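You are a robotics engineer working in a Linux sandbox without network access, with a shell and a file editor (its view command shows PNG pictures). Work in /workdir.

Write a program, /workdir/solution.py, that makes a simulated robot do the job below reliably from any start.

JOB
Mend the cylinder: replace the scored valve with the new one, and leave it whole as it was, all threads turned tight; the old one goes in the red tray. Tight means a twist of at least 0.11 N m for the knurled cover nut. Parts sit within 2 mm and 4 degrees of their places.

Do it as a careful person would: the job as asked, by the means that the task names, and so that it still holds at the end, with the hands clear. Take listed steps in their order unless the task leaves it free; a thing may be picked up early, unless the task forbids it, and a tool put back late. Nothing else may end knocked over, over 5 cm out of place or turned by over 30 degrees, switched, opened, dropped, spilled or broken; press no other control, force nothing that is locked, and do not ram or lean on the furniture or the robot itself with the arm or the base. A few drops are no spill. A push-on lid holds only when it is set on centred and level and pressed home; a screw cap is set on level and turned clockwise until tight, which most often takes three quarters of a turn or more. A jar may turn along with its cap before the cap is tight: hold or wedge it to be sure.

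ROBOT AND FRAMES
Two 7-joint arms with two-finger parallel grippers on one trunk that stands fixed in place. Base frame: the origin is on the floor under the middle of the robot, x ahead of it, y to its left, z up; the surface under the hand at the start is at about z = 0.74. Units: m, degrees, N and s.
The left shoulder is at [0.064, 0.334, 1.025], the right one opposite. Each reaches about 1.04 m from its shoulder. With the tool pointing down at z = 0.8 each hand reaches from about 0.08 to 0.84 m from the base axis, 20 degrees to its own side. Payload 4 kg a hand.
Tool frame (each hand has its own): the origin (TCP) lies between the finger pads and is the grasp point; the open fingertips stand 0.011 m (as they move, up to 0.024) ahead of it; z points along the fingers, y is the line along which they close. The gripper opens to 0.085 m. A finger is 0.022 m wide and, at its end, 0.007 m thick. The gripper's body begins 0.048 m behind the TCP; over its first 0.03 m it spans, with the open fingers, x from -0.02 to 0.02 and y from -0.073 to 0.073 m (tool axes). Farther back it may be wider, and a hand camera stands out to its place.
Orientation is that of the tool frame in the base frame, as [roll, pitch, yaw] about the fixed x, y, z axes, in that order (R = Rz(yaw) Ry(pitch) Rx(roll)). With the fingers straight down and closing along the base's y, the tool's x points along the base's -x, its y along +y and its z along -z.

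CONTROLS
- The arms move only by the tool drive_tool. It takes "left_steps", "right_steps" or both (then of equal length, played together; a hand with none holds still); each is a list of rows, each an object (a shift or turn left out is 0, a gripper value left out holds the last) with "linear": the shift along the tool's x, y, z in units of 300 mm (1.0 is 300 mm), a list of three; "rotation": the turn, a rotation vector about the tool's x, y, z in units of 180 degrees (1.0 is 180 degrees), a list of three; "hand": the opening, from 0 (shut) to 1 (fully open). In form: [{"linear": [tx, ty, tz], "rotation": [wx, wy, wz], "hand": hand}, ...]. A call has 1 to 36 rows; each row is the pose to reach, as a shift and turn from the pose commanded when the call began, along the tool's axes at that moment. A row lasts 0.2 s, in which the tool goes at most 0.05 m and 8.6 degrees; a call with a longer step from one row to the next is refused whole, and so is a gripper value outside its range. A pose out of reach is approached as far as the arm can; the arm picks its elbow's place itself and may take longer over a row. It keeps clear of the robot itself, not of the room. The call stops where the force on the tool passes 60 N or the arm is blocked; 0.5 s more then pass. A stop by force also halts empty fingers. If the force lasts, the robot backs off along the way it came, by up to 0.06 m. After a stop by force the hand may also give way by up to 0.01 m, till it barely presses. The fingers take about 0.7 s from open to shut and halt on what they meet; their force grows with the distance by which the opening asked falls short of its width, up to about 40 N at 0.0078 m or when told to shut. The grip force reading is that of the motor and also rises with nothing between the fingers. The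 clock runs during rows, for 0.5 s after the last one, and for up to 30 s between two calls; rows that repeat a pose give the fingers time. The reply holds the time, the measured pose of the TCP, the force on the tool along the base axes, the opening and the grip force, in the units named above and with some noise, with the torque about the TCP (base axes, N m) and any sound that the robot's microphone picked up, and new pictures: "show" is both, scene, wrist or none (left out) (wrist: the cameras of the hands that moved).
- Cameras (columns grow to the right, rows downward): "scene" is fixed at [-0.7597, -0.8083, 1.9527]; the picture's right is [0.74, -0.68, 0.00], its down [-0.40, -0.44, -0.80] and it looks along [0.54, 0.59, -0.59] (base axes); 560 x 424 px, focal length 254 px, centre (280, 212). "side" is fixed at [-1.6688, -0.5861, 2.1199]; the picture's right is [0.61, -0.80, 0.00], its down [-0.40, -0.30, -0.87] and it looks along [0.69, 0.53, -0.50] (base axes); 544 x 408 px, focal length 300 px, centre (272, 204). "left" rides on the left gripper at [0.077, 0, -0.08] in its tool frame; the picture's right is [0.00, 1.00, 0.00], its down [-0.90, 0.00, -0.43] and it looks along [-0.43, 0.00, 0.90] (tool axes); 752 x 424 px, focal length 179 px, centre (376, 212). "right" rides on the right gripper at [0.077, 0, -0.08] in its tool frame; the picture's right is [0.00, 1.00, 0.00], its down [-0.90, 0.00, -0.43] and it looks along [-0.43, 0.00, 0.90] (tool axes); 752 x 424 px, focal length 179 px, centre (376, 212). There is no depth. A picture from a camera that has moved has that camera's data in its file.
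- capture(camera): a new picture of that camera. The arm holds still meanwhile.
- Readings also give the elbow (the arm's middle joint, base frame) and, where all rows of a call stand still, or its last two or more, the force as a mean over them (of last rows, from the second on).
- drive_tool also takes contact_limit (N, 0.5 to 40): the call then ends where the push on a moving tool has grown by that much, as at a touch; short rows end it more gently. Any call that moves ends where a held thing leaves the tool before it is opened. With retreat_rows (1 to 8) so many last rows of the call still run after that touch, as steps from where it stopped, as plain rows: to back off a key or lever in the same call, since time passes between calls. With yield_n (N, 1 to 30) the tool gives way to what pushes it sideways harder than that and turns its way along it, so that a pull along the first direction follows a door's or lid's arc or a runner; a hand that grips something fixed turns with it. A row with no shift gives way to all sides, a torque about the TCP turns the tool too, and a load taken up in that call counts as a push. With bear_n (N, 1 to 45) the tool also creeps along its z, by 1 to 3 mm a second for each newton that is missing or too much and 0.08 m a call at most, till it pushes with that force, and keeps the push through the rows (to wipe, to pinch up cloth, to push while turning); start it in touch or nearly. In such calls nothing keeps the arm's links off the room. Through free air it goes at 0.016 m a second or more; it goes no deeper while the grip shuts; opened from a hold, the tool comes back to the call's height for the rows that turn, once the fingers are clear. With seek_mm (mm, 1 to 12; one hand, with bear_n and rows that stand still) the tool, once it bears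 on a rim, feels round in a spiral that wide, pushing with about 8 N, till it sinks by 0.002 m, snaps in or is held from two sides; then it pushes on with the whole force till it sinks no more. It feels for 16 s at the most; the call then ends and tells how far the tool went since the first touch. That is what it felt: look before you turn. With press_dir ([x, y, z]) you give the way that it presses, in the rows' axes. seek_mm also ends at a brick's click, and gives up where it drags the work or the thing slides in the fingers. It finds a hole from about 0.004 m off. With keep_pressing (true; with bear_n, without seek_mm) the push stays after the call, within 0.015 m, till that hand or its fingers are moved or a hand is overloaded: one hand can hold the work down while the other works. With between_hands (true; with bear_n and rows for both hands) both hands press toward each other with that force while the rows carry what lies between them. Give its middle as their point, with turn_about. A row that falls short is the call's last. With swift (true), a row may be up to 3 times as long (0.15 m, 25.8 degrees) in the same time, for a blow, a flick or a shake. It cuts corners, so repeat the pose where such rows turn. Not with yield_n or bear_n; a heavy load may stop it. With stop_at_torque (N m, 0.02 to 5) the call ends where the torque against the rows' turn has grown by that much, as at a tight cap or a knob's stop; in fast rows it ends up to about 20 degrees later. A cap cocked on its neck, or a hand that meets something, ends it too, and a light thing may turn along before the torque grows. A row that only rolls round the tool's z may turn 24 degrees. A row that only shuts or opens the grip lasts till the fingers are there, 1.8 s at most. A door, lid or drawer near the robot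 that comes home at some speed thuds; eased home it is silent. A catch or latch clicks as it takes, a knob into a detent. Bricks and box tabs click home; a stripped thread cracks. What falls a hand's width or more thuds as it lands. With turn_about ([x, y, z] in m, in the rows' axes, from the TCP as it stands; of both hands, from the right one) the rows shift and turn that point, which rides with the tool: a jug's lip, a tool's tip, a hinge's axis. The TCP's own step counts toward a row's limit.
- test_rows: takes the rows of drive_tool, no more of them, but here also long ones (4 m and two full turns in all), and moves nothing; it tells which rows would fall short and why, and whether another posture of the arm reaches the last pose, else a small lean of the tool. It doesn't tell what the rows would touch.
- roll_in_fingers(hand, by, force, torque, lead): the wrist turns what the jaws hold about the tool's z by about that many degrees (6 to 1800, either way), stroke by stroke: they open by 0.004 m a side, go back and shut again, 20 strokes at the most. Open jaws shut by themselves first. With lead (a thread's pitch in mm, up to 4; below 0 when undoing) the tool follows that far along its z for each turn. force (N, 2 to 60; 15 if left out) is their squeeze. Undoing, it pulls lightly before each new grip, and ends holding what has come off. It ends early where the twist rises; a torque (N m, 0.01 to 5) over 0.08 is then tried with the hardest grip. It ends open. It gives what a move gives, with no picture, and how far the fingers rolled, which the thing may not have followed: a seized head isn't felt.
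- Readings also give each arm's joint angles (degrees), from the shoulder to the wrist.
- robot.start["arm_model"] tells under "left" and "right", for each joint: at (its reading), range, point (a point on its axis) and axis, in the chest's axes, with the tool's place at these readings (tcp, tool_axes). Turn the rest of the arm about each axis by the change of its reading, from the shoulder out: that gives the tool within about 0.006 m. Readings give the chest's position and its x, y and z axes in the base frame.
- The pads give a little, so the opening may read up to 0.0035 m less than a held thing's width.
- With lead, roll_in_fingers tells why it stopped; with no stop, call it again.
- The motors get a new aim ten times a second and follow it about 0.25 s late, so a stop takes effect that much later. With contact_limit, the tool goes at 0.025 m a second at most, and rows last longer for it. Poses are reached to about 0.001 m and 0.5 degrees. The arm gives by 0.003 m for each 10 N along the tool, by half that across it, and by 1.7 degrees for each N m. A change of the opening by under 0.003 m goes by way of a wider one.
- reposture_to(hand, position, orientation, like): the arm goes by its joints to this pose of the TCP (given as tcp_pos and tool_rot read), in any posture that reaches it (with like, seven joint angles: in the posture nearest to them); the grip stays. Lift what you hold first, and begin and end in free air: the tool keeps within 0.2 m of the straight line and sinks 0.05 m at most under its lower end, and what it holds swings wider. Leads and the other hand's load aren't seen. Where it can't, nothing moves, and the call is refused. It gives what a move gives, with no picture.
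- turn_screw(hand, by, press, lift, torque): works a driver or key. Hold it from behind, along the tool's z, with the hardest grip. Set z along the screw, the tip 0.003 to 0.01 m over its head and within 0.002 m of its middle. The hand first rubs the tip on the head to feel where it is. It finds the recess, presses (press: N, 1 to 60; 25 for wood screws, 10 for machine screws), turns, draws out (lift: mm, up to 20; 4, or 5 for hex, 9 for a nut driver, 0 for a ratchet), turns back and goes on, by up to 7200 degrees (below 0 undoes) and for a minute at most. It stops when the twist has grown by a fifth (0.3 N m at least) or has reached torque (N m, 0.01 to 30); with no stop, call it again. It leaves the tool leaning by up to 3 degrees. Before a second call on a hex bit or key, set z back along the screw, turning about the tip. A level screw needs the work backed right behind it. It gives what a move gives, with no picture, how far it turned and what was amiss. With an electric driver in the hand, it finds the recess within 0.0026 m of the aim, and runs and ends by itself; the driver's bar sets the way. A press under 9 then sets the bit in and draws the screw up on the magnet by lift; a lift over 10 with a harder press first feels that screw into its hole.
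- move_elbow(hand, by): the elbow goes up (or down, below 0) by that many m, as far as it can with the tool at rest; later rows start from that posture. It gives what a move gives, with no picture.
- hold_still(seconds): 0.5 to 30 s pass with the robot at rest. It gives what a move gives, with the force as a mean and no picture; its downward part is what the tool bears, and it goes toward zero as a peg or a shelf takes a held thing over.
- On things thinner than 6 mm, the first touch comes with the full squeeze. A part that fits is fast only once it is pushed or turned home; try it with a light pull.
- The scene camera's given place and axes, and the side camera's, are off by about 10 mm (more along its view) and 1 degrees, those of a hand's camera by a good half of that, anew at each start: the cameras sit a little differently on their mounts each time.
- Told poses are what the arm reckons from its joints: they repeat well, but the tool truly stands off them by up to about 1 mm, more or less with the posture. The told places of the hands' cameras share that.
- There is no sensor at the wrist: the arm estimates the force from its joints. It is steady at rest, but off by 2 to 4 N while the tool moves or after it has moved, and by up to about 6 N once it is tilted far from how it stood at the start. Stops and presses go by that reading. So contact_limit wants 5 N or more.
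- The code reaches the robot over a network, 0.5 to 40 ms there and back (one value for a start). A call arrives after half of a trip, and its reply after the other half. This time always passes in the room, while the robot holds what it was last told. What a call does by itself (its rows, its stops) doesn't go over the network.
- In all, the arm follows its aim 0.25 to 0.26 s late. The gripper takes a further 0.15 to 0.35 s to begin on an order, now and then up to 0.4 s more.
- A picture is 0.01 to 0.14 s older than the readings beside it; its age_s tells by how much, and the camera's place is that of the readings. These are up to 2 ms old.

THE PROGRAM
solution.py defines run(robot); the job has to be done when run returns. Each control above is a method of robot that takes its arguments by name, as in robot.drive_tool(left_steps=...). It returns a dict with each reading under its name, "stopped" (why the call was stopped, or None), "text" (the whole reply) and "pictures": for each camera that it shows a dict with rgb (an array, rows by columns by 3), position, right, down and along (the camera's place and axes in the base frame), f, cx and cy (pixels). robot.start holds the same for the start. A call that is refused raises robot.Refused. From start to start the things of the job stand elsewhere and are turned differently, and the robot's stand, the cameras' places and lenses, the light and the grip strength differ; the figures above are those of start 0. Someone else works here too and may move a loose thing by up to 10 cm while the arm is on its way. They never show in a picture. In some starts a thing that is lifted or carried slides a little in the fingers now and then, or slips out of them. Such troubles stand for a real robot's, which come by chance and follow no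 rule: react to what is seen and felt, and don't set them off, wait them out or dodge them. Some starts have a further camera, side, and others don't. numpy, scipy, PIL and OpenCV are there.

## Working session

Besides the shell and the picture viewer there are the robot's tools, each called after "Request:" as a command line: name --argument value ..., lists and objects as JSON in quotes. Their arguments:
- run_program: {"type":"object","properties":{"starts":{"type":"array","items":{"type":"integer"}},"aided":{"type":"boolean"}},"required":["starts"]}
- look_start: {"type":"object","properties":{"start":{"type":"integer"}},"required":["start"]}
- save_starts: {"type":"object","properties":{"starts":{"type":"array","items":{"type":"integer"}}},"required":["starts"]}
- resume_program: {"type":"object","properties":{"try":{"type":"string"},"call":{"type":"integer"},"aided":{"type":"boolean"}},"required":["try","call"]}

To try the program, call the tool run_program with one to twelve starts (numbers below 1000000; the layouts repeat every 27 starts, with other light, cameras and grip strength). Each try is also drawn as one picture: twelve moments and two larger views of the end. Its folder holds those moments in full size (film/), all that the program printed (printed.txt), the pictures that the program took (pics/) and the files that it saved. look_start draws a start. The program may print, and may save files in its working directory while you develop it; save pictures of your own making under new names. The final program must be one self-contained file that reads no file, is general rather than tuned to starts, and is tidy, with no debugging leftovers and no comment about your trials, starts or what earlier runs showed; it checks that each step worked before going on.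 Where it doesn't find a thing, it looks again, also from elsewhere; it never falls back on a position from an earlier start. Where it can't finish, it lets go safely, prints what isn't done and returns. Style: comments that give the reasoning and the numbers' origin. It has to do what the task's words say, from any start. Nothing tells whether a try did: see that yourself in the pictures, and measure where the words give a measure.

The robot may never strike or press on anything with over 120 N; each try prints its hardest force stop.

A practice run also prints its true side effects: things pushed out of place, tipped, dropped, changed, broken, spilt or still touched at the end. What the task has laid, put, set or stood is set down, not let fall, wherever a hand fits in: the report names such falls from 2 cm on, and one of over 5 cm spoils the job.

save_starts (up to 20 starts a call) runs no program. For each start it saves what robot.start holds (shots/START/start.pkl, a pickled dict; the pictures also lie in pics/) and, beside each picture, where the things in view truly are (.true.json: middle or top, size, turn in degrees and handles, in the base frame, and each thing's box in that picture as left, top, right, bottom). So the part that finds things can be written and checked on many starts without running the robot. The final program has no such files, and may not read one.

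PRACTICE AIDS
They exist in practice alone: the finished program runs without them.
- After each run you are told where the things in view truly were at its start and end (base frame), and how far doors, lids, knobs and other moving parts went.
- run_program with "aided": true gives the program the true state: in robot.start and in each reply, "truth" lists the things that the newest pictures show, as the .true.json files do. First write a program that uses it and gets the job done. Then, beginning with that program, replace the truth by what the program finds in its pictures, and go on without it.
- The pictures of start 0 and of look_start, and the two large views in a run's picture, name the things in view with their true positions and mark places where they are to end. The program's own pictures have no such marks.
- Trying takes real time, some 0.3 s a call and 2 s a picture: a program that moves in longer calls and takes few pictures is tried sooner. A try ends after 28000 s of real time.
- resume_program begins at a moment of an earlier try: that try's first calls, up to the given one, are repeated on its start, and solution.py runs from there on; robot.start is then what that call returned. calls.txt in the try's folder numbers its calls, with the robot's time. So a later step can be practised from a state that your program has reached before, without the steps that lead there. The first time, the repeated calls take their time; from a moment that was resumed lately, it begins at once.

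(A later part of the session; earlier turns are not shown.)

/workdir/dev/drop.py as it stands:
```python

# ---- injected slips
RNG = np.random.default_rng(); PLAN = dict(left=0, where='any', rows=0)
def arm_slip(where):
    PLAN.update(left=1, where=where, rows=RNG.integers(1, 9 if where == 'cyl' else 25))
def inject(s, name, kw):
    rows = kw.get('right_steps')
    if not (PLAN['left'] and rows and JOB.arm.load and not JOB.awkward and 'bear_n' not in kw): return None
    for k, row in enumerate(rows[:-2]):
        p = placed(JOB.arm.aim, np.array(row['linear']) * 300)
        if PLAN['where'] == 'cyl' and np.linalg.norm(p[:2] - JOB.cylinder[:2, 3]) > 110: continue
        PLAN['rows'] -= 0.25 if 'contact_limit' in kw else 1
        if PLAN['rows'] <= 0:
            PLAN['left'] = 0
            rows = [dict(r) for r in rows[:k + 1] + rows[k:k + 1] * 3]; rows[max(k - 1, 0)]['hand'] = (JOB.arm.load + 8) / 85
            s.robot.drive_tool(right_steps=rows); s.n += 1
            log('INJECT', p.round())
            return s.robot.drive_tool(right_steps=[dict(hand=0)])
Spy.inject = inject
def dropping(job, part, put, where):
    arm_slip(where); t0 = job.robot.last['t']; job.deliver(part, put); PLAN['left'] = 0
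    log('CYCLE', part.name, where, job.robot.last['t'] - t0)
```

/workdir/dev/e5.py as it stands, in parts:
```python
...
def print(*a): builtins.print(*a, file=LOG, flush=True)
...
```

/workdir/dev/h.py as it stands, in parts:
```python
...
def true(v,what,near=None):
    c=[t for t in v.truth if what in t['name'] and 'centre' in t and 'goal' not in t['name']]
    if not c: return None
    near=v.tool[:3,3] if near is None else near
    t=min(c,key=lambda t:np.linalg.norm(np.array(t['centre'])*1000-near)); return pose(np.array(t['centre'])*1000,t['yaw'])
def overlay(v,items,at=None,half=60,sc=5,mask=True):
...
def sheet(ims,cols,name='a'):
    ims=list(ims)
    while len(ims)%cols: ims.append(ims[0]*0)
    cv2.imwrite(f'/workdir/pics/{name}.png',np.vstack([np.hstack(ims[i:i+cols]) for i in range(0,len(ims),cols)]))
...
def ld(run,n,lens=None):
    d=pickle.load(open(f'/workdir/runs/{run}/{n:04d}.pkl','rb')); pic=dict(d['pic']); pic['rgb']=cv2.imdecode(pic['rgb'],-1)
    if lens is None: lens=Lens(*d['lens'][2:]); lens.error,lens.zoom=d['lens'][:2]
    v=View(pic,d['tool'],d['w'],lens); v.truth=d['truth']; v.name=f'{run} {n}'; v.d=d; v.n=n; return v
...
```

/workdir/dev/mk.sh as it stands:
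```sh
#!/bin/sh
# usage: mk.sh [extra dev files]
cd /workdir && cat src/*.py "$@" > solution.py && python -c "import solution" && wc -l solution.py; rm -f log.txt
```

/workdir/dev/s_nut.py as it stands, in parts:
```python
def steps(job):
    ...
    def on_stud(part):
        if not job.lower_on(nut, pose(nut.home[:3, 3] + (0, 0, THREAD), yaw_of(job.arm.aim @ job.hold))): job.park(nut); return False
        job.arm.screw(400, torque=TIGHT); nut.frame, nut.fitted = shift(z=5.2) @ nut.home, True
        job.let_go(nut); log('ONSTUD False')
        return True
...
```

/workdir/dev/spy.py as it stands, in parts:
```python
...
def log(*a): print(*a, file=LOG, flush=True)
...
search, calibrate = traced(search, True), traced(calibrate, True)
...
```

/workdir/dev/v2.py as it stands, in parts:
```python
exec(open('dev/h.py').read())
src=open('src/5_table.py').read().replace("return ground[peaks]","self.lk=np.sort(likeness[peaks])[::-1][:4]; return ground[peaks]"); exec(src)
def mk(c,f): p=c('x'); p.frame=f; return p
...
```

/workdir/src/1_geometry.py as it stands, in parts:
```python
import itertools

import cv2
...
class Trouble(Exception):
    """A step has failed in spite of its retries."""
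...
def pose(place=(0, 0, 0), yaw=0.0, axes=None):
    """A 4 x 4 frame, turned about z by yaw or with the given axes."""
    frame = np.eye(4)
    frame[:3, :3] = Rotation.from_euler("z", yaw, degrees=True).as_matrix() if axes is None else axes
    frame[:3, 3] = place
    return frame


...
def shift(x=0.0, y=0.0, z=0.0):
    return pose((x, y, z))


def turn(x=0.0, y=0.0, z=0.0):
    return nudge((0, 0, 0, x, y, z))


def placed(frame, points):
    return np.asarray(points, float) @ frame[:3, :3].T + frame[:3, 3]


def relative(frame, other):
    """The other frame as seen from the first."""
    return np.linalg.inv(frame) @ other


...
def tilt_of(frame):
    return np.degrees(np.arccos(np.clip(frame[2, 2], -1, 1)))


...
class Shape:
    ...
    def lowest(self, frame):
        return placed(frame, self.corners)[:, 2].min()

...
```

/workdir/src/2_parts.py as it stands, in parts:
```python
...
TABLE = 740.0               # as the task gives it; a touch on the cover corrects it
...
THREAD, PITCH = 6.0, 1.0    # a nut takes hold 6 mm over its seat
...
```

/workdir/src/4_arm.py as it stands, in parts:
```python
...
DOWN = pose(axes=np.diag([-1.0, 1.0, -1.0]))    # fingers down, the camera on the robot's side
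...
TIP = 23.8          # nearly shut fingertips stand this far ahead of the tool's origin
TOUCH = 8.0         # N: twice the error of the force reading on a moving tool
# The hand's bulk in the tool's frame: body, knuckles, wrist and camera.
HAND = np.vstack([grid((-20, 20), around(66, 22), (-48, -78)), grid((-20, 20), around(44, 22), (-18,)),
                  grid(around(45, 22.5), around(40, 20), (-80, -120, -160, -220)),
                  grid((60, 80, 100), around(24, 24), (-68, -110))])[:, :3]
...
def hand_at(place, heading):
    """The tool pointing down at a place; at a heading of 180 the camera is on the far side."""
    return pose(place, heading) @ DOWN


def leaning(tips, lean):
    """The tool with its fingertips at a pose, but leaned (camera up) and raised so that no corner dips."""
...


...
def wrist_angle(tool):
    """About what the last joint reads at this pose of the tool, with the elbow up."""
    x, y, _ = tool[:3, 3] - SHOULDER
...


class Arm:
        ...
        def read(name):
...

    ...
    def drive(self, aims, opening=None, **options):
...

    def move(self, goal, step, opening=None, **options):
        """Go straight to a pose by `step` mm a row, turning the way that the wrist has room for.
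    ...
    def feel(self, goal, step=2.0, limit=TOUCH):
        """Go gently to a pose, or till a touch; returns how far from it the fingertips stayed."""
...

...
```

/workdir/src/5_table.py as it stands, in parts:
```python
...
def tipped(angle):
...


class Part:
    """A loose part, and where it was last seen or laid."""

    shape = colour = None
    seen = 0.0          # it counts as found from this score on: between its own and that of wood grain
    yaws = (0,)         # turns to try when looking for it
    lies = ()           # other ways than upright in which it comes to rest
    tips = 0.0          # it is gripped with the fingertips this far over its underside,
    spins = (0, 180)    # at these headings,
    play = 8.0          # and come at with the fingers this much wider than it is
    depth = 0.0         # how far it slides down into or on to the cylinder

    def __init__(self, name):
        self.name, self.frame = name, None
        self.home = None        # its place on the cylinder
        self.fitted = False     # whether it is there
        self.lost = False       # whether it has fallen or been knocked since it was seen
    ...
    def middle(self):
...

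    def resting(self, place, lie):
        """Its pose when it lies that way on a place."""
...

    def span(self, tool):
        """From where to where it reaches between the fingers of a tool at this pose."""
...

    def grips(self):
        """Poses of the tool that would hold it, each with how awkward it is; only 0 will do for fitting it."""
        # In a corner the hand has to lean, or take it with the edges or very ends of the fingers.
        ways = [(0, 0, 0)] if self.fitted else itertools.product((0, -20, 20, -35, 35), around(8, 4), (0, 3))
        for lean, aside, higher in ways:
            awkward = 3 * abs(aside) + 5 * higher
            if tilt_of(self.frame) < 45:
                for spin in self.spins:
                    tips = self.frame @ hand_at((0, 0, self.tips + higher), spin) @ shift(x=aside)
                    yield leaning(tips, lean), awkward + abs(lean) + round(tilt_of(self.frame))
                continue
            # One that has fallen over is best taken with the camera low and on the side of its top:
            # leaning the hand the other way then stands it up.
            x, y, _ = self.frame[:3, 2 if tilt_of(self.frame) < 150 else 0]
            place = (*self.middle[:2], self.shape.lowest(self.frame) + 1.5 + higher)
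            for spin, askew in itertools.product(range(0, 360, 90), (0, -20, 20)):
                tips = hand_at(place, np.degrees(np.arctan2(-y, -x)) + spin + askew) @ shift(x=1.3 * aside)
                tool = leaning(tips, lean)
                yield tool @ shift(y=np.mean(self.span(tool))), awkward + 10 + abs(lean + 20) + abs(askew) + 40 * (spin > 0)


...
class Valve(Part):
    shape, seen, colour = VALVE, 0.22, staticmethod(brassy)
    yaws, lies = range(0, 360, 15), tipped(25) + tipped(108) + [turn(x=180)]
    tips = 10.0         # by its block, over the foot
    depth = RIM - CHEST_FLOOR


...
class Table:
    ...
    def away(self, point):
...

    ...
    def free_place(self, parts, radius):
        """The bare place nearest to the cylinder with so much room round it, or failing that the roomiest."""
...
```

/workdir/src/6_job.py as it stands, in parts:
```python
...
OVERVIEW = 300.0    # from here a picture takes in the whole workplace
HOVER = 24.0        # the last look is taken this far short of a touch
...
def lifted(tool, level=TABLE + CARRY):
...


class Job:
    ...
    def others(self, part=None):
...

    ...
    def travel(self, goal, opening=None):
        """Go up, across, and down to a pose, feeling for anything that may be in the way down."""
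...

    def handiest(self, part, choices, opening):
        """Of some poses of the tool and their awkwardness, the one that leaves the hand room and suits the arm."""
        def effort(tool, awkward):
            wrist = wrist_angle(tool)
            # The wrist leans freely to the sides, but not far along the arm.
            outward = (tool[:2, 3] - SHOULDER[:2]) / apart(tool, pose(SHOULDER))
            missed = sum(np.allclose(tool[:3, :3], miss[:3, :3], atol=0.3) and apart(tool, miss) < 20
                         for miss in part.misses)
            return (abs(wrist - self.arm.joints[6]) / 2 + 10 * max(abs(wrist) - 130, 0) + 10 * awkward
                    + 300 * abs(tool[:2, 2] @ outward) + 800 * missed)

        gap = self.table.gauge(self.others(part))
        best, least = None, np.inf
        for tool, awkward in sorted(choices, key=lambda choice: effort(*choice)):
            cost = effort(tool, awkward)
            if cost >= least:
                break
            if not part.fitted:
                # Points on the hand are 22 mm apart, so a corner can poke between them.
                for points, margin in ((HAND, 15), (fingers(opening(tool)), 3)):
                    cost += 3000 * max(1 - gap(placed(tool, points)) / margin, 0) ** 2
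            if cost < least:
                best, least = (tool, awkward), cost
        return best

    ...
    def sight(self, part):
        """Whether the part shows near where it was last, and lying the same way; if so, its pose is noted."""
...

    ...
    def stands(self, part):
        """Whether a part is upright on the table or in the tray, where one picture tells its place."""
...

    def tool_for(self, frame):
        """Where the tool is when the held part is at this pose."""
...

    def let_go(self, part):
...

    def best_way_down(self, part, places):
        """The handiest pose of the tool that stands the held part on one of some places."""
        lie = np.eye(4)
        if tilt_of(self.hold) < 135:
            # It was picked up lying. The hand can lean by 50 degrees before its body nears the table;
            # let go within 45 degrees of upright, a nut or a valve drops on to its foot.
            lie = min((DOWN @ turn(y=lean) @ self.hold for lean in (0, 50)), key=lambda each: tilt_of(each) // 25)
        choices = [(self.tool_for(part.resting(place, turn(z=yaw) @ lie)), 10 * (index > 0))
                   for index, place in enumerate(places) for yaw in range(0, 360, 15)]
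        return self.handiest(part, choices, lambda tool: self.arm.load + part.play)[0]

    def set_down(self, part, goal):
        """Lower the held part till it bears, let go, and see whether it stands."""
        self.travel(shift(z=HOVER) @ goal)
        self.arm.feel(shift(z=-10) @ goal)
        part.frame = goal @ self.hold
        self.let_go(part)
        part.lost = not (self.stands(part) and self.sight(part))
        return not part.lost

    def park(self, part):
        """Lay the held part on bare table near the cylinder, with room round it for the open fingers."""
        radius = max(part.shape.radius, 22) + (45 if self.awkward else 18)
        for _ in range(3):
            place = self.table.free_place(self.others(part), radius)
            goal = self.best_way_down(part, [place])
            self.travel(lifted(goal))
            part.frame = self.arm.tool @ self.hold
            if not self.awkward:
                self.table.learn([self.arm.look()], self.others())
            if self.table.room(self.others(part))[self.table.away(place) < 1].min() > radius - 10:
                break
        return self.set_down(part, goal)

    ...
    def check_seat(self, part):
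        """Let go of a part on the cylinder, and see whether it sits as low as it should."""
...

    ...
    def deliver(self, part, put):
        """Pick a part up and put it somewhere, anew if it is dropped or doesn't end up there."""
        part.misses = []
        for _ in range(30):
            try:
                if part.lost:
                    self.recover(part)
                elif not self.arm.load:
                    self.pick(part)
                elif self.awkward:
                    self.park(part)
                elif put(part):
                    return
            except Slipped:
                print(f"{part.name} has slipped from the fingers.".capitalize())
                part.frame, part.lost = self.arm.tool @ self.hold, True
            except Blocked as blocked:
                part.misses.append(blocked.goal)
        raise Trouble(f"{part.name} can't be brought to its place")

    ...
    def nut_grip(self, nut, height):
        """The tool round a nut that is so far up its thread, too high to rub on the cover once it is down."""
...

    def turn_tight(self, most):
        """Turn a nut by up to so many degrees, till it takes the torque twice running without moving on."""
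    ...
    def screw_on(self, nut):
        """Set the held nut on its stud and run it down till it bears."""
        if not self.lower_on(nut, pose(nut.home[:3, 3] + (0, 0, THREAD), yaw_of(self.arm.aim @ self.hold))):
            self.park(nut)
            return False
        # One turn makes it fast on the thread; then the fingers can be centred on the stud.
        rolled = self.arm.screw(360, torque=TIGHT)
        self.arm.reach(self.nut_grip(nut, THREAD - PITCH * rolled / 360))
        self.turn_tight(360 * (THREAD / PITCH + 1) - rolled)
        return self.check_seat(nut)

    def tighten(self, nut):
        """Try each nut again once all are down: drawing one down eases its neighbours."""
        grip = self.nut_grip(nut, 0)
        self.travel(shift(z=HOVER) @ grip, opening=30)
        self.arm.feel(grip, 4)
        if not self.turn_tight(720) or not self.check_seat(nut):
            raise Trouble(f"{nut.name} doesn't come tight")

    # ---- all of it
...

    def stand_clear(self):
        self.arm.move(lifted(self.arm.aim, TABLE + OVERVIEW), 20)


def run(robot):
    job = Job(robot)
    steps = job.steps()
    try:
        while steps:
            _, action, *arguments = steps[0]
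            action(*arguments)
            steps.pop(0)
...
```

```bash
cd /workdir && cat dev/h.py; grep -n "capture" runs/014_start0/log.txt | sed -n '40,70p' | cut -c1-120
```

```text
import glob,pickle,time,sys
for f in sorted(glob.glob('/workdir/src/[1-9]*.py')): exec(compile(open(f).read(),f,'exec'))
Lens.__init__.__defaults__=((77,0,-80),)
np.set_printoptions(suppress=True,linewidth=200,precision=2)
STARTS=[1,2,3,4,5,6,7,8,10,11,16,24]
def load(s,name,lens,run='011'):
    f=glob.glob(f'/workdir/runs/{run}_start{s}/*_{name}.pkl')
    if not f: return None
    d=pickle.load(open(sorted(f)[-1],'rb')); v=View(d['pic'],pose(d['p']*1000,axes=d['R']),d['w']*1000,lens); v.truth=d['truth']; v.name=f'{s} {name}'; return v
def start_view(s,lens):
    d=pickle.load(open(f'/workdir/shots/{s}/start.pkl','rb'))
    v=View(d['pictures']['right'],pose(np.array(d['right_tcp_pos'])*1000,axes=Rotation.from_euler('xyz',d['right_tool_rot'],degrees=True).as_matrix()),85,lens)
    import json; v.truth=json.load(open(glob.glob(f'/workdir/shots/{s}/pics/*right*.true.json')[0])); v.name=f'{s} start'
    if isinstance(v.truth,dict): v.truth=v.truth.get('things')
    return v
def true(v,what,near=None):
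    c=[t for t in v.truth if what in t['name'] and 'centre' in t and 'goal' not in t['name']]
    if not c: return None
    near=v.tool[:3,3] if near is None else near
    t=min(c,key=lambda t:np.linalg.norm(np.array(t['centre'])*1000-near)); return pose(np.array(t['centre'])*1000,t['yaw'])
def overlay(v,items,at=None,half=60,sc=5,mask=True):
    u=v.project((items[0][1] if at is None else at)[:3,3]).round()
    im=cv2.getRectSubPix(np.ascontiguousarray(v.rgb[...,::-1]),(2*half+1,2*half+1),tuple(u)); im=cv2.resize(im,None,fx=sc,fy=sc,interpolation=cv2.INTER_CUBIC); im=(255*(im/255.)**.7).astype(np.uint8)
    if mask:
        m=cv2.resize(cv2.getRectSubPix(v.clear,(2*half+1,2*half+1),tuple(u)),None,fx=sc,fy=sc); im[(m>.3)&(m<.7)]=(255,0,255)
    for (sh,T),col in zip(items,[(255,255,0),(0,255,0),(0,0,255)]*9):
        if sh is None: continue
        for q in v.project(placed(T,sh.outline(T,v)[0])): cv2.circle(im,tuple(int(a) for a in (q-u+half+.5)*sc),1,col,-1)
    cv2.putText(im,v.name,(3,14),0,.5,(0,255,0),1); return im
def sheet(ims,cols,name='a'):
    ims=list(ims)
    while len(ims)%cols: ims.append(ims[0]*0)
    cv2.imwrite(f'/workdir/pics/{name}.png',np.vstack([np.hstack(ims[i:i+cols]) for i in range(0,len(ims),cols)]))
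def cal(s):
    e,z,T=pickle.load(open('/workdir/dev/cal.pkl','rb'))[s]; lens=Lens(); lens.error,lens.zoom=e,z; return lens,T
def tune(make,a,groups,fixed=()):
    a=np.array(a,float)
    for st in (.6,.4,.2,.1):
        sh=make(a); groups=[(V,fit(sh,V,T,step=1)[0]) for V,T in groups]
        def tot(a):
            sh=make(a); b,n=sum(v.agreement(sh,T,np.eye(4)[None]) for V,T in groups for v in V); return (b/n)[0]
        cur=tot(a)
        for i in range(len(a)):
            if i in fixed: continue
            for d in (-st,st):
                while True:
                    b=a.copy(); b[i]+=d; q=tot(b)
                    if q>cur: a,cur=b,q
                    else: break
        print(a,cur)
    return make(a),groups
def plan(v,T,z,half,res):
    g=np.arange(-half,half,res)+res/2; X,Y=np.meshgrid(g,-g)
    uv=v.project(placed(T,np.dstack([X,Y,X*0+z]))).astype(np.float32)
    im=cv2.remap(np.ascontiguousarray(v.rgb[...,::-1]),uv[...,0],uv[...,1],cv2.INTER_CUBIC); im=(255*(im/255.)**.6).astype(np.uint8)
    st=10 if half>40 else 5
    for a in range(-half,half+1,st):
        for b in range(-half,half+1,st): cv2.drawMarker(im,(int((a+half)/res),int((half-b)/res)),(255,255,0) if a%50 or b%50 else (0,0,255),0,5 if a%50 or b%50 else 11,1)
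    return im
def ld(run,n,lens=None):
    d=pickle.load(open(f'/workdir/runs/{run}/{n:04d}.pkl','rb')); pic=dict(d['pic']); pic['rgb']=cv2.imdecode(pic['rgb'],-1)
    if lens is None: lens=Lens(*d['lens'][2:]); lens.error,lens.zoom=d['lens'][:2]
    v=View(pic,d['tool'],d['w'],lens); v.truth=d['truth']; v.name=f'{run} {n}'; v.d=d; v.n=n; return v
def nums(run): return [int(f[-8:-4]) for f in sorted(glob.glob(f'/workdir/runs/{run}/[0-9]*.pkl'))]
def surveyed(run):
    N=nums(run); last=ld(run,N[8]); return [ld(run,n,last.lens) for n in N[:8]],last.d['cyl']
class FakeArm: joints=np.zeros(7); load=None
def job_at(run,n):
    V,C=surveyed(run); d=ld(run,n).d; j=Job.__new__(Job); j.arm=FakeArm(); j.cylinder=C
    j.nuts=[Nut(f'nut {i+1}') for i in range(4)]; j.cover,j.tray,j.old,j.new=Cover('the cover'),Tray('the red tray'),ScoredValve('the scored valve'),Valve('the new valve')
    for p in [*j.nuts,j.cover,j.tray,j.old,j.new]: p.frame,p.fitted=d['parts'].get(p.name,(None,False))
    for nut, stud in zip(j.nuts, STUDS): nut.home = C @ shift(*stud, COVER_TOP)
    j.cover.home = C @ shift(z=RIM); j.old.home = j.new.home = C @ shift(VALVE_SEAT, 0, CHEST_FLOOR)
    j.table=Table(C,V); j.V=V; j.hold=d['hold']; j.awkward=0
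    j.table.learn(V,j.others())
    return j
def f(a): return 'None' if a is None else f'<{a[0,3]:.1f} {a[1,3]:.1f} {a[2,3]:.1f} y{yaw_of(a):.1f} t{tilt_of(a):.1f}>'
441:     #203 capture  T knurled [517.0, -428.0, 846.0] -90.0 0
452:    #207 capture  T new [516.0, -357.0, 750.0] 173.0 0
494:     #224 capture  T new [418.0, -500.0, 750.0] 89.0 0
506:     #227 capture  T knurled [517.0, -511.0, 846.0] -90.0 0
517:    #231 capture  T new [418.0, -500.0, 750.0] 89.0 0
539:   #241 capture  T new [422.0, -511.0, 881.0] 120.0 0
549:     #247 capture  T new [421.0, -512.0, 750.0] 120.0 0
582:    #265 capture  T knurled [584.0, -428.0, 852.0] -18.0 0
587:    #269 capture  T knurled [584.0, -428.0, 852.0] -18.0 0
591:    #272 capture  T knurled [584.0, -428.0, 852.0] -18.0 0
615:     #274 capture  T knurled [584.0, -428.0, 852.0] -18.0 0
619:     #277 capture  T knurled [584.0, -428.0, 852.0] -18.0 0
623:     #280 capture  T knurled [584.0, -428.0, 852.0] -18.0 0
650:   #294 capture  T knurled [423.0, -426.0, 884.0] 23.0 0
660:     #300 capture  T knurled [422.0, -426.0, 746.0] 23.0 0
675:     #304 capture  T knurled [517.0, -428.0, 846.0] -90.0 0
685:    #307 capture  T knurled [422.0, -426.0, 746.0] 23.0 0
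711:    #322 capture  T knurled [517.0, -428.0, 846.0] -90.0 0
715:    #325 capture  T knurled [517.0, -428.0, 846.0] -90.0 0
719:    #328 capture  T knurled [517.0, -428.0, 846.0] -90.0 0
744:     #331 capture  T knurled [416.0, -425.0, 746.0] 113.0 180
749:     #335 capture  T knurled [416.0, -425.0, 746.0] 113.0 180
754:     #339 capture  T knurled [416.0, -425.0, 746.0] 113.0 180
764:     #342 capture  T knurled [517.0, -428.0, 846.0] -90.0 0
774:    #345 capture  T knurled [416.0, -425.0, 746.0] 113.0 180
795:     #356 capture  T knurled [584.0, -429.0, 872.0] 116.0 179
```

```bash
cd /workdir && cat > dev/w1.py <<'E'
exec(open('/workdir/dev/h.py').read())
ims=[]
for run,ns in (('014_start0',(300,307,331,335,345)),):
    for n in ns:
        v=ld(run,n); t=true(v,'knurled'); ims.append(overlay(v,[(None,t)],half=22,sc=7,mask=False))
import re
for run in ('014_start6','014_start17'):
    L=[l for l in open(f'/workdir/runs/{run}/log.txt') if 'capture' in l and re.search(r'knurled.*746.0\]',l)]
    for l in L[:5]:
        n=int(re.search(r'#(\d+)',l)[1]); v=ld(run,n); v.name+=' '+l.split()[-1]; t=true(v,'knurled'); ims.append(overlay(v,[(None,t)],half=22,sc=7,mask=False))
sheet(ims,5)
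E
python dev/w1.py
```

```text
(no output)
```

View /workdir/pics/a.png

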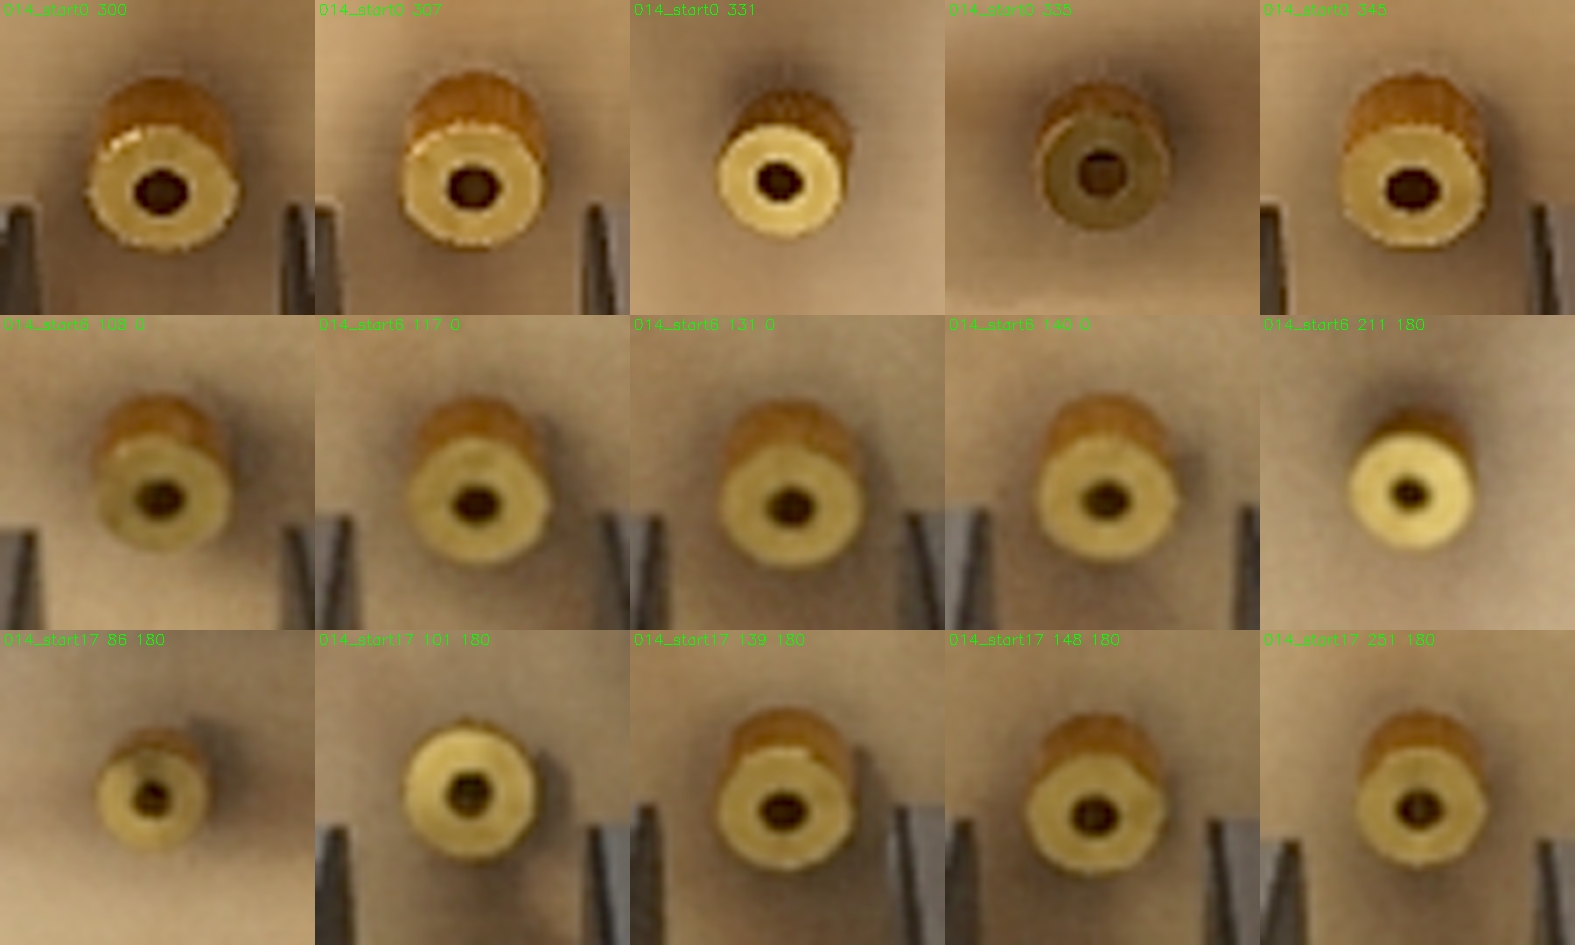

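```bash
cd /workdir && cp -r src old/src_v2 && python - <<'E'
import re
def sub(path, a, b):
    s=open(path).read(); assert s.count(a)==1,(path,a,s.count(a)); open(path,'w').write(s.replace(a,b))
T='src/5_table.py'; J='src/6_job.py'; A='src/4_arm.py'
sub(T,'''            # One that has fallen over is best taken with the camera low and on the side of its top:
            # leaning the hand the other way then stands it up.
            x, y, _ = self.frame[:3, 2 if tilt_of(self.frame) < 150 else 0]
            place = (*self.middle[:2], self.shape.lowest(self.frame) + 1.5 + higher)
            for spin, askew in itertools.product(range(0, 360, 90), (0, -20, 20)):
                tips = hand_at(place, np.degrees(np.arctan2(-y, -x)) + spin + askew) @ shift(x=1.3 * aside)
                tool = leaning(tips, lean)
                yield tool @ shift(y=np.mean(self.span(tool))), awkward + 10 + abs(lean + 20) + abs(askew) + 40 * (spin > 0)
''','''            # One that has fallen over is best not taken by its top and underside, which it is to be rolled on to.
            x, y, _ = self.frame[:3, 2 if tilt_of(self.frame) < 150 else 0]
            place = (*self.middle[:2], self.shape.lowest(self.frame) + SKIM + higher)
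            for spin, askew in itertools.product(range(0, 360, 90), (0, -20, 20)):
                tool = leaning(hand_at(place, np.degrees(np.arctan2(y, x)) + spin + askew) @ shift(x=aside), lean)
                by_ends = abs(tool[:3, 1] @ self.frame[:3, 2])
                yield tool @ shift(y=np.mean(self.span(tool))), awkward + 10 + abs(askew) + 60 * by_ends
''')
sub(T,'''            awkward = 3 * abs(aside) + 5 * higher
''','''            awkward = abs(lean) + 3 * abs(aside) + 5 * higher
''')
sub(T,'''awkward + abs(lean) + round(tilt_of(self.frame))''','''awkward + round(tilt_of(self.frame))''')
sub(T,'''    lies = ()           # other ways than upright in which it comes to rest
''','''    lies = ()           # other ways than upright in which it comes to rest
    on_side = 90.0      # its tilt when it lies on its side
''')
sub(T,'''    yaws, lies = range(0, 360, 15), tipped(25) + tipped(108) + [turn(x=180)]
''','''    on_side = 108.0     # its foot is wider than its block
    yaws, lies = range(0, 360, 15), tipped(25) + tipped(on_side) + [turn(x=180)]
''')
sub(A,'''TOUCH = 8.0 ''','''SKIM = 1.5          # the least gap under the fingertips, for poses that are true to 1 mm
SWING = 38.0        # leaning by more, with the fingertips on the table, the camera comes within 18 mm of it
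TOUCH = 8.0 ''')
sub(J,'''    def handiest(self, part, choices, opening):''','''    def handiest(self, part, choices, opening, bulk=HAND):''')
sub(J,'''((HAND, 15), (fingers''','''((bulk, 15), (fingers''')
sub(J,'''        """The handiest pose of the tool that stands the held part on one of some places."""
        lie = np.eye(4)
        if tilt_of(self.hold) < 135:
            # It was picked up lying. The hand can lean by 50 degrees before its body nears the table;
            # let go within 45 degrees of upright, a nut or a valve drops on to its foot.
            lie = min((DOWN @ turn(y=lean) @ self.hold for lean in (0, 50)), key=lambda each: tilt_of(each) // 25)
''','''        """The handiest pose of the tool that puts the held part on one of some places, upright if it can."""
        lie = np.eye(4) if tilt_of(self.hold) > 135 else DOWN @ self.hold
''')
sub(J,'''    def set_down(self, part, goal):
        """Lower the held part till it bears, let go, and see whether it stands."""
        self.travel(shift(z=HOVER) @ goal)
        self.arm.feel(shift(z=-10) @ goal)
        part.frame = goal @ self.hold
        self.let_go(part)
        part.lost = not (self.stands(part) and self.sight(part))
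        return not part.lost
''','''    def touch_down(self, goal):
        self.travel(shift(z=HOVER) @ goal)
        self.arm.feel(shift(z=-10) @ goal)

    def set_down(self, part, goal):
        """Lower the held part till it bears, let go, and see whether it stands."""
        self.touch_down(goal)
        part.frame = goal @ self.hold
        self.let_go(part)
        part.lost = not (self.stands(part) and self.sight(part))
        return not part.lost

    def room_to_swing(self, part):
        """A pose of the fingertips on bare table about which the hand can lean both ways."""
        sweep = np.vstack([placed(shift(z=TIP) @ leaning(np.eye(4), lean), HAND) for lean in (-SWING, 0, SWING)])
        places = [self.table.free_place(self.others(part), radius) for radius in (65, 90, 120)]
        tools = [hand_at(place + (0, 0, SKIM + TIP), heading) for place in places for heading in range(0, 360, 15)]
        choices = [(tool, 60 * abs(np.cos(np.radians(wrist_angle(tool))))) for tool in tools]
        return self.handiest(part, choices, lambda tool: 85, sweep)[0] @ shift(z=TIP)

    def roll_over(self, part):
        """Stand up a held part that is upside down or on its side: one swing of the hand for each face."""
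        arm, tips = self.arm, self.room_to_swing(part)
        tilt = np.degrees(np.arctan2(self.hold[0, 2], -self.hold[2, 2]))
        way, upright = np.copysign(1, tilt), turn(y=tilt) @ self.hold

        def lying(angle):
            return part.resting(tips[:3, 3] - (0, 0, SKIM), tips @ turn(y=-way * angle) @ upright)

        rests = [180, part.on_side] if abs(tilt) > (180 + part.on_side) / 2 else [part.on_side]
        angle, lean = rests[0], abs(tilt) - rests[0]
        for rest in rests:
            self.touch_down(self.tool_for(lying(angle)))
            # The fingers stay close beside it while the hand swings back, so that a nut can't roll away.
            part.frame, part.lost = lying(rest), True
            arm.grip(arm.opening + 6)
            arm.drive([leaning(tips @ shift(x=-3 * way), way * each) for each in np.linspace(lean, -SWING, 18)]
                      + [leaning(tips @ shift(x=-3 * way), -way * SWING)] * 2, contact_limit=2 * TOUCH)
            arm.grip(0)
            arm.load, self.hold, angle = max(arm.opening, 1), relative(arm.tool, part.frame), rest - 2 * SWING
            part.lost, lean = False, SWING
        self.set_down(part, self.tool_for(lying(angle)))
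''')
sub(J,'''                elif self.awkward:
                    self.park(part)
''','''                elif tilt_of(self.hold) < 135 and abs(self.hold[1, 2]) < 0.6:
                    self.roll_over(part)
                elif self.awkward:
                    self.park(part)
''')
sub(J,'''        self.turn_tight(360 * (THREAD / PITCH + 1) - rolled)
        return self.check_seat(nut)
''','''        tight = self.turn_tight(360 * (THREAD / PITCH + 1) - rolled)
        seated = self.check_seat(nut)
        if seated and not tight:
            # Both ends of a nut look alike, but upside down it slides over the thread and never draws tight.
            nut.frame, nut.fitted = nut.resting(nut.home[:3, 3], turn(x=180)), False
        return seated and tight
''')
sub(J,'''        grip = self.nut_grip(nut, 0)
        self.travel(shift(z=HOVER) @ grip, opening=30)
        self.arm.feel(grip, 4)
        if not self.turn_tight(720) or not self.check_seat(nut):
            raise Trouble(f"{nut.name} doesn't come tight")
''','''        for _ in range(3):
            grip = self.nut_grip(nut, 0)
            self.travel(shift(z=HOVER) @ grip, opening=30)
            self.arm.feel(grip, 4)
            if self.turn_tight(720) and self.check_seat(nut):
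                return
        raise Trouble(f"{nut.name} doesn't come tight")
''')
sub(J,'''    def stand_clear(self):
        self.arm.move(lifted(self.arm.aim, TABLE + OVERVIEW), 20)
''','''    def stand_clear(self):
        """Set down on bare table whatever is still held, and draw the open hand back."""
        arm = self.arm
        if arm.load:
            with contextlib.suppress(Slipped):
                with contextlib.suppress(Blocked):
                    self.travel(lifted(pose(self.table.free_place(self.others(), 80), axes=arm.aim[:3, :3])))
                arm.feel(shift(z=TABLE - arm.aim[2, 3]) @ arm.aim, 4)
        arm.grip(arm.opening + Part.play)
        arm.move(lifted(arm.aim, TABLE + OVERVIEW), 20)
''')
sub('src/1_geometry.py','import itertools\n','import contextlib\nimport itertools\n')
E
cat > dev/w2.py <<'E'
exec(open('/workdir/dev/h.py').read())
tips=hand_at((400,-500,741.5),90)
for way in (1,-1):
    t=leaning(tips@shift(x=-3*way),-way*38); print(way,t[:3,3],t[:3,2],placed(t,(0,0,TIP)), placed(t,HAND)[:,2].min()-740)
E
python dev/w2.py
```

```text
1 [ 400.   -511.65  767.03] [ 0.    0.62 -0.79] [ 400.   -497.    748.27] 19.045515877113417
-1 [ 400.   -488.35  767.03] [-0.   -0.62 -0.79] [ 400.   -503.    748.27] 28.897896222830013
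```

```bash
cd /workdir && python - <<'E'
def sub(path, a, b):
    s=open(path).read(); assert s.count(a)==1,(path,a,s.count(a)); open(path,'w').write(s.replace(a,b))
J='src/6_job.py'
sub(J,'''            part.frame, part.lost = lying(rest), True
            arm.grip(arm.opening + 6)
            arm.drive([leaning(tips @ shift(x=-3 * way), way * each) for each in np.linspace(lean, -SWING, 18)]
                      + [leaning(tips @ shift(x=-3 * way), -way * SWING)] * 2, contact_limit=2 * TOUCH)
            arm.grip(0)
            arm.load, self.hold, angle = max(arm.opening, 1), relative(arm.tool, part.frame), rest - 2 * SWING
            part.lost, lean = False, SWING
''','''            # Their ends reach 3 mm past its middle, so that the slanting pads have enough of it.
            arm.grip(arm.opening + part.play)
            leans = [*np.linspace(lean, -SWING, 14), -SWING, -SWING]
            arm.drive([leaning(tips @ shift(x=-3 * way), way * each) for each in leans], contact_limit=2 * TOUCH)
            arm.grip(0)
            arm.load, self.hold = width, relative(arm.tool, lying(rest))
            angle, lean = rest - 2 * SWING, SWING
''')
sub(J,'''        arm, tips = self.arm, self.room_to_swing(part)
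''','''        arm, width, tips = self.arm, self.arm.load, self.room_to_swing(part)
''')
E
cat > dev/s_flip.py <<'E'
def steps(job):
    nut = job.nuts[RNG.integers(4)]
    def spoil(part, spin=0):
        done = []
        def put(part):
            if done: return job.park(part)
            done.append(1)
            m = pose(part.shape.middle); job.hold = job.hold @ m @ np.linalg.inv(pose(axes=job.hold[:3, :3])) @ turn(y=spin) @ pose(axes=job.hold[:3, :3]) @ np.linalg.inv(m)
            log('INJECT flip', spin); return False
        job.deliver(part, put); log('CYCLE', part.name)
    def nut_test():
        spoil(nut, RNG.choice([179, -179])); job.deliver(nut, job.screw_on); log('ONSTUD False')
    def valve_test():
        for k in range(9):
            if job.robot.last['t'] > 800: break
            job.new.spins = (90, 270) if RNG.random() < 0.5 else (0, 180)
            spoil(job.new, RNG.choice([179, -179, 108, -108]) if k else 179)
    return [('survey', job.survey), ('loop', nut_test if RNG.random() < 0.45 else valve_test)]
Job.steps = steps
E
dev/mk.sh dev/spy.py dev/drop.py dev/s_flip.py
```

```text
1388 solution.py
```

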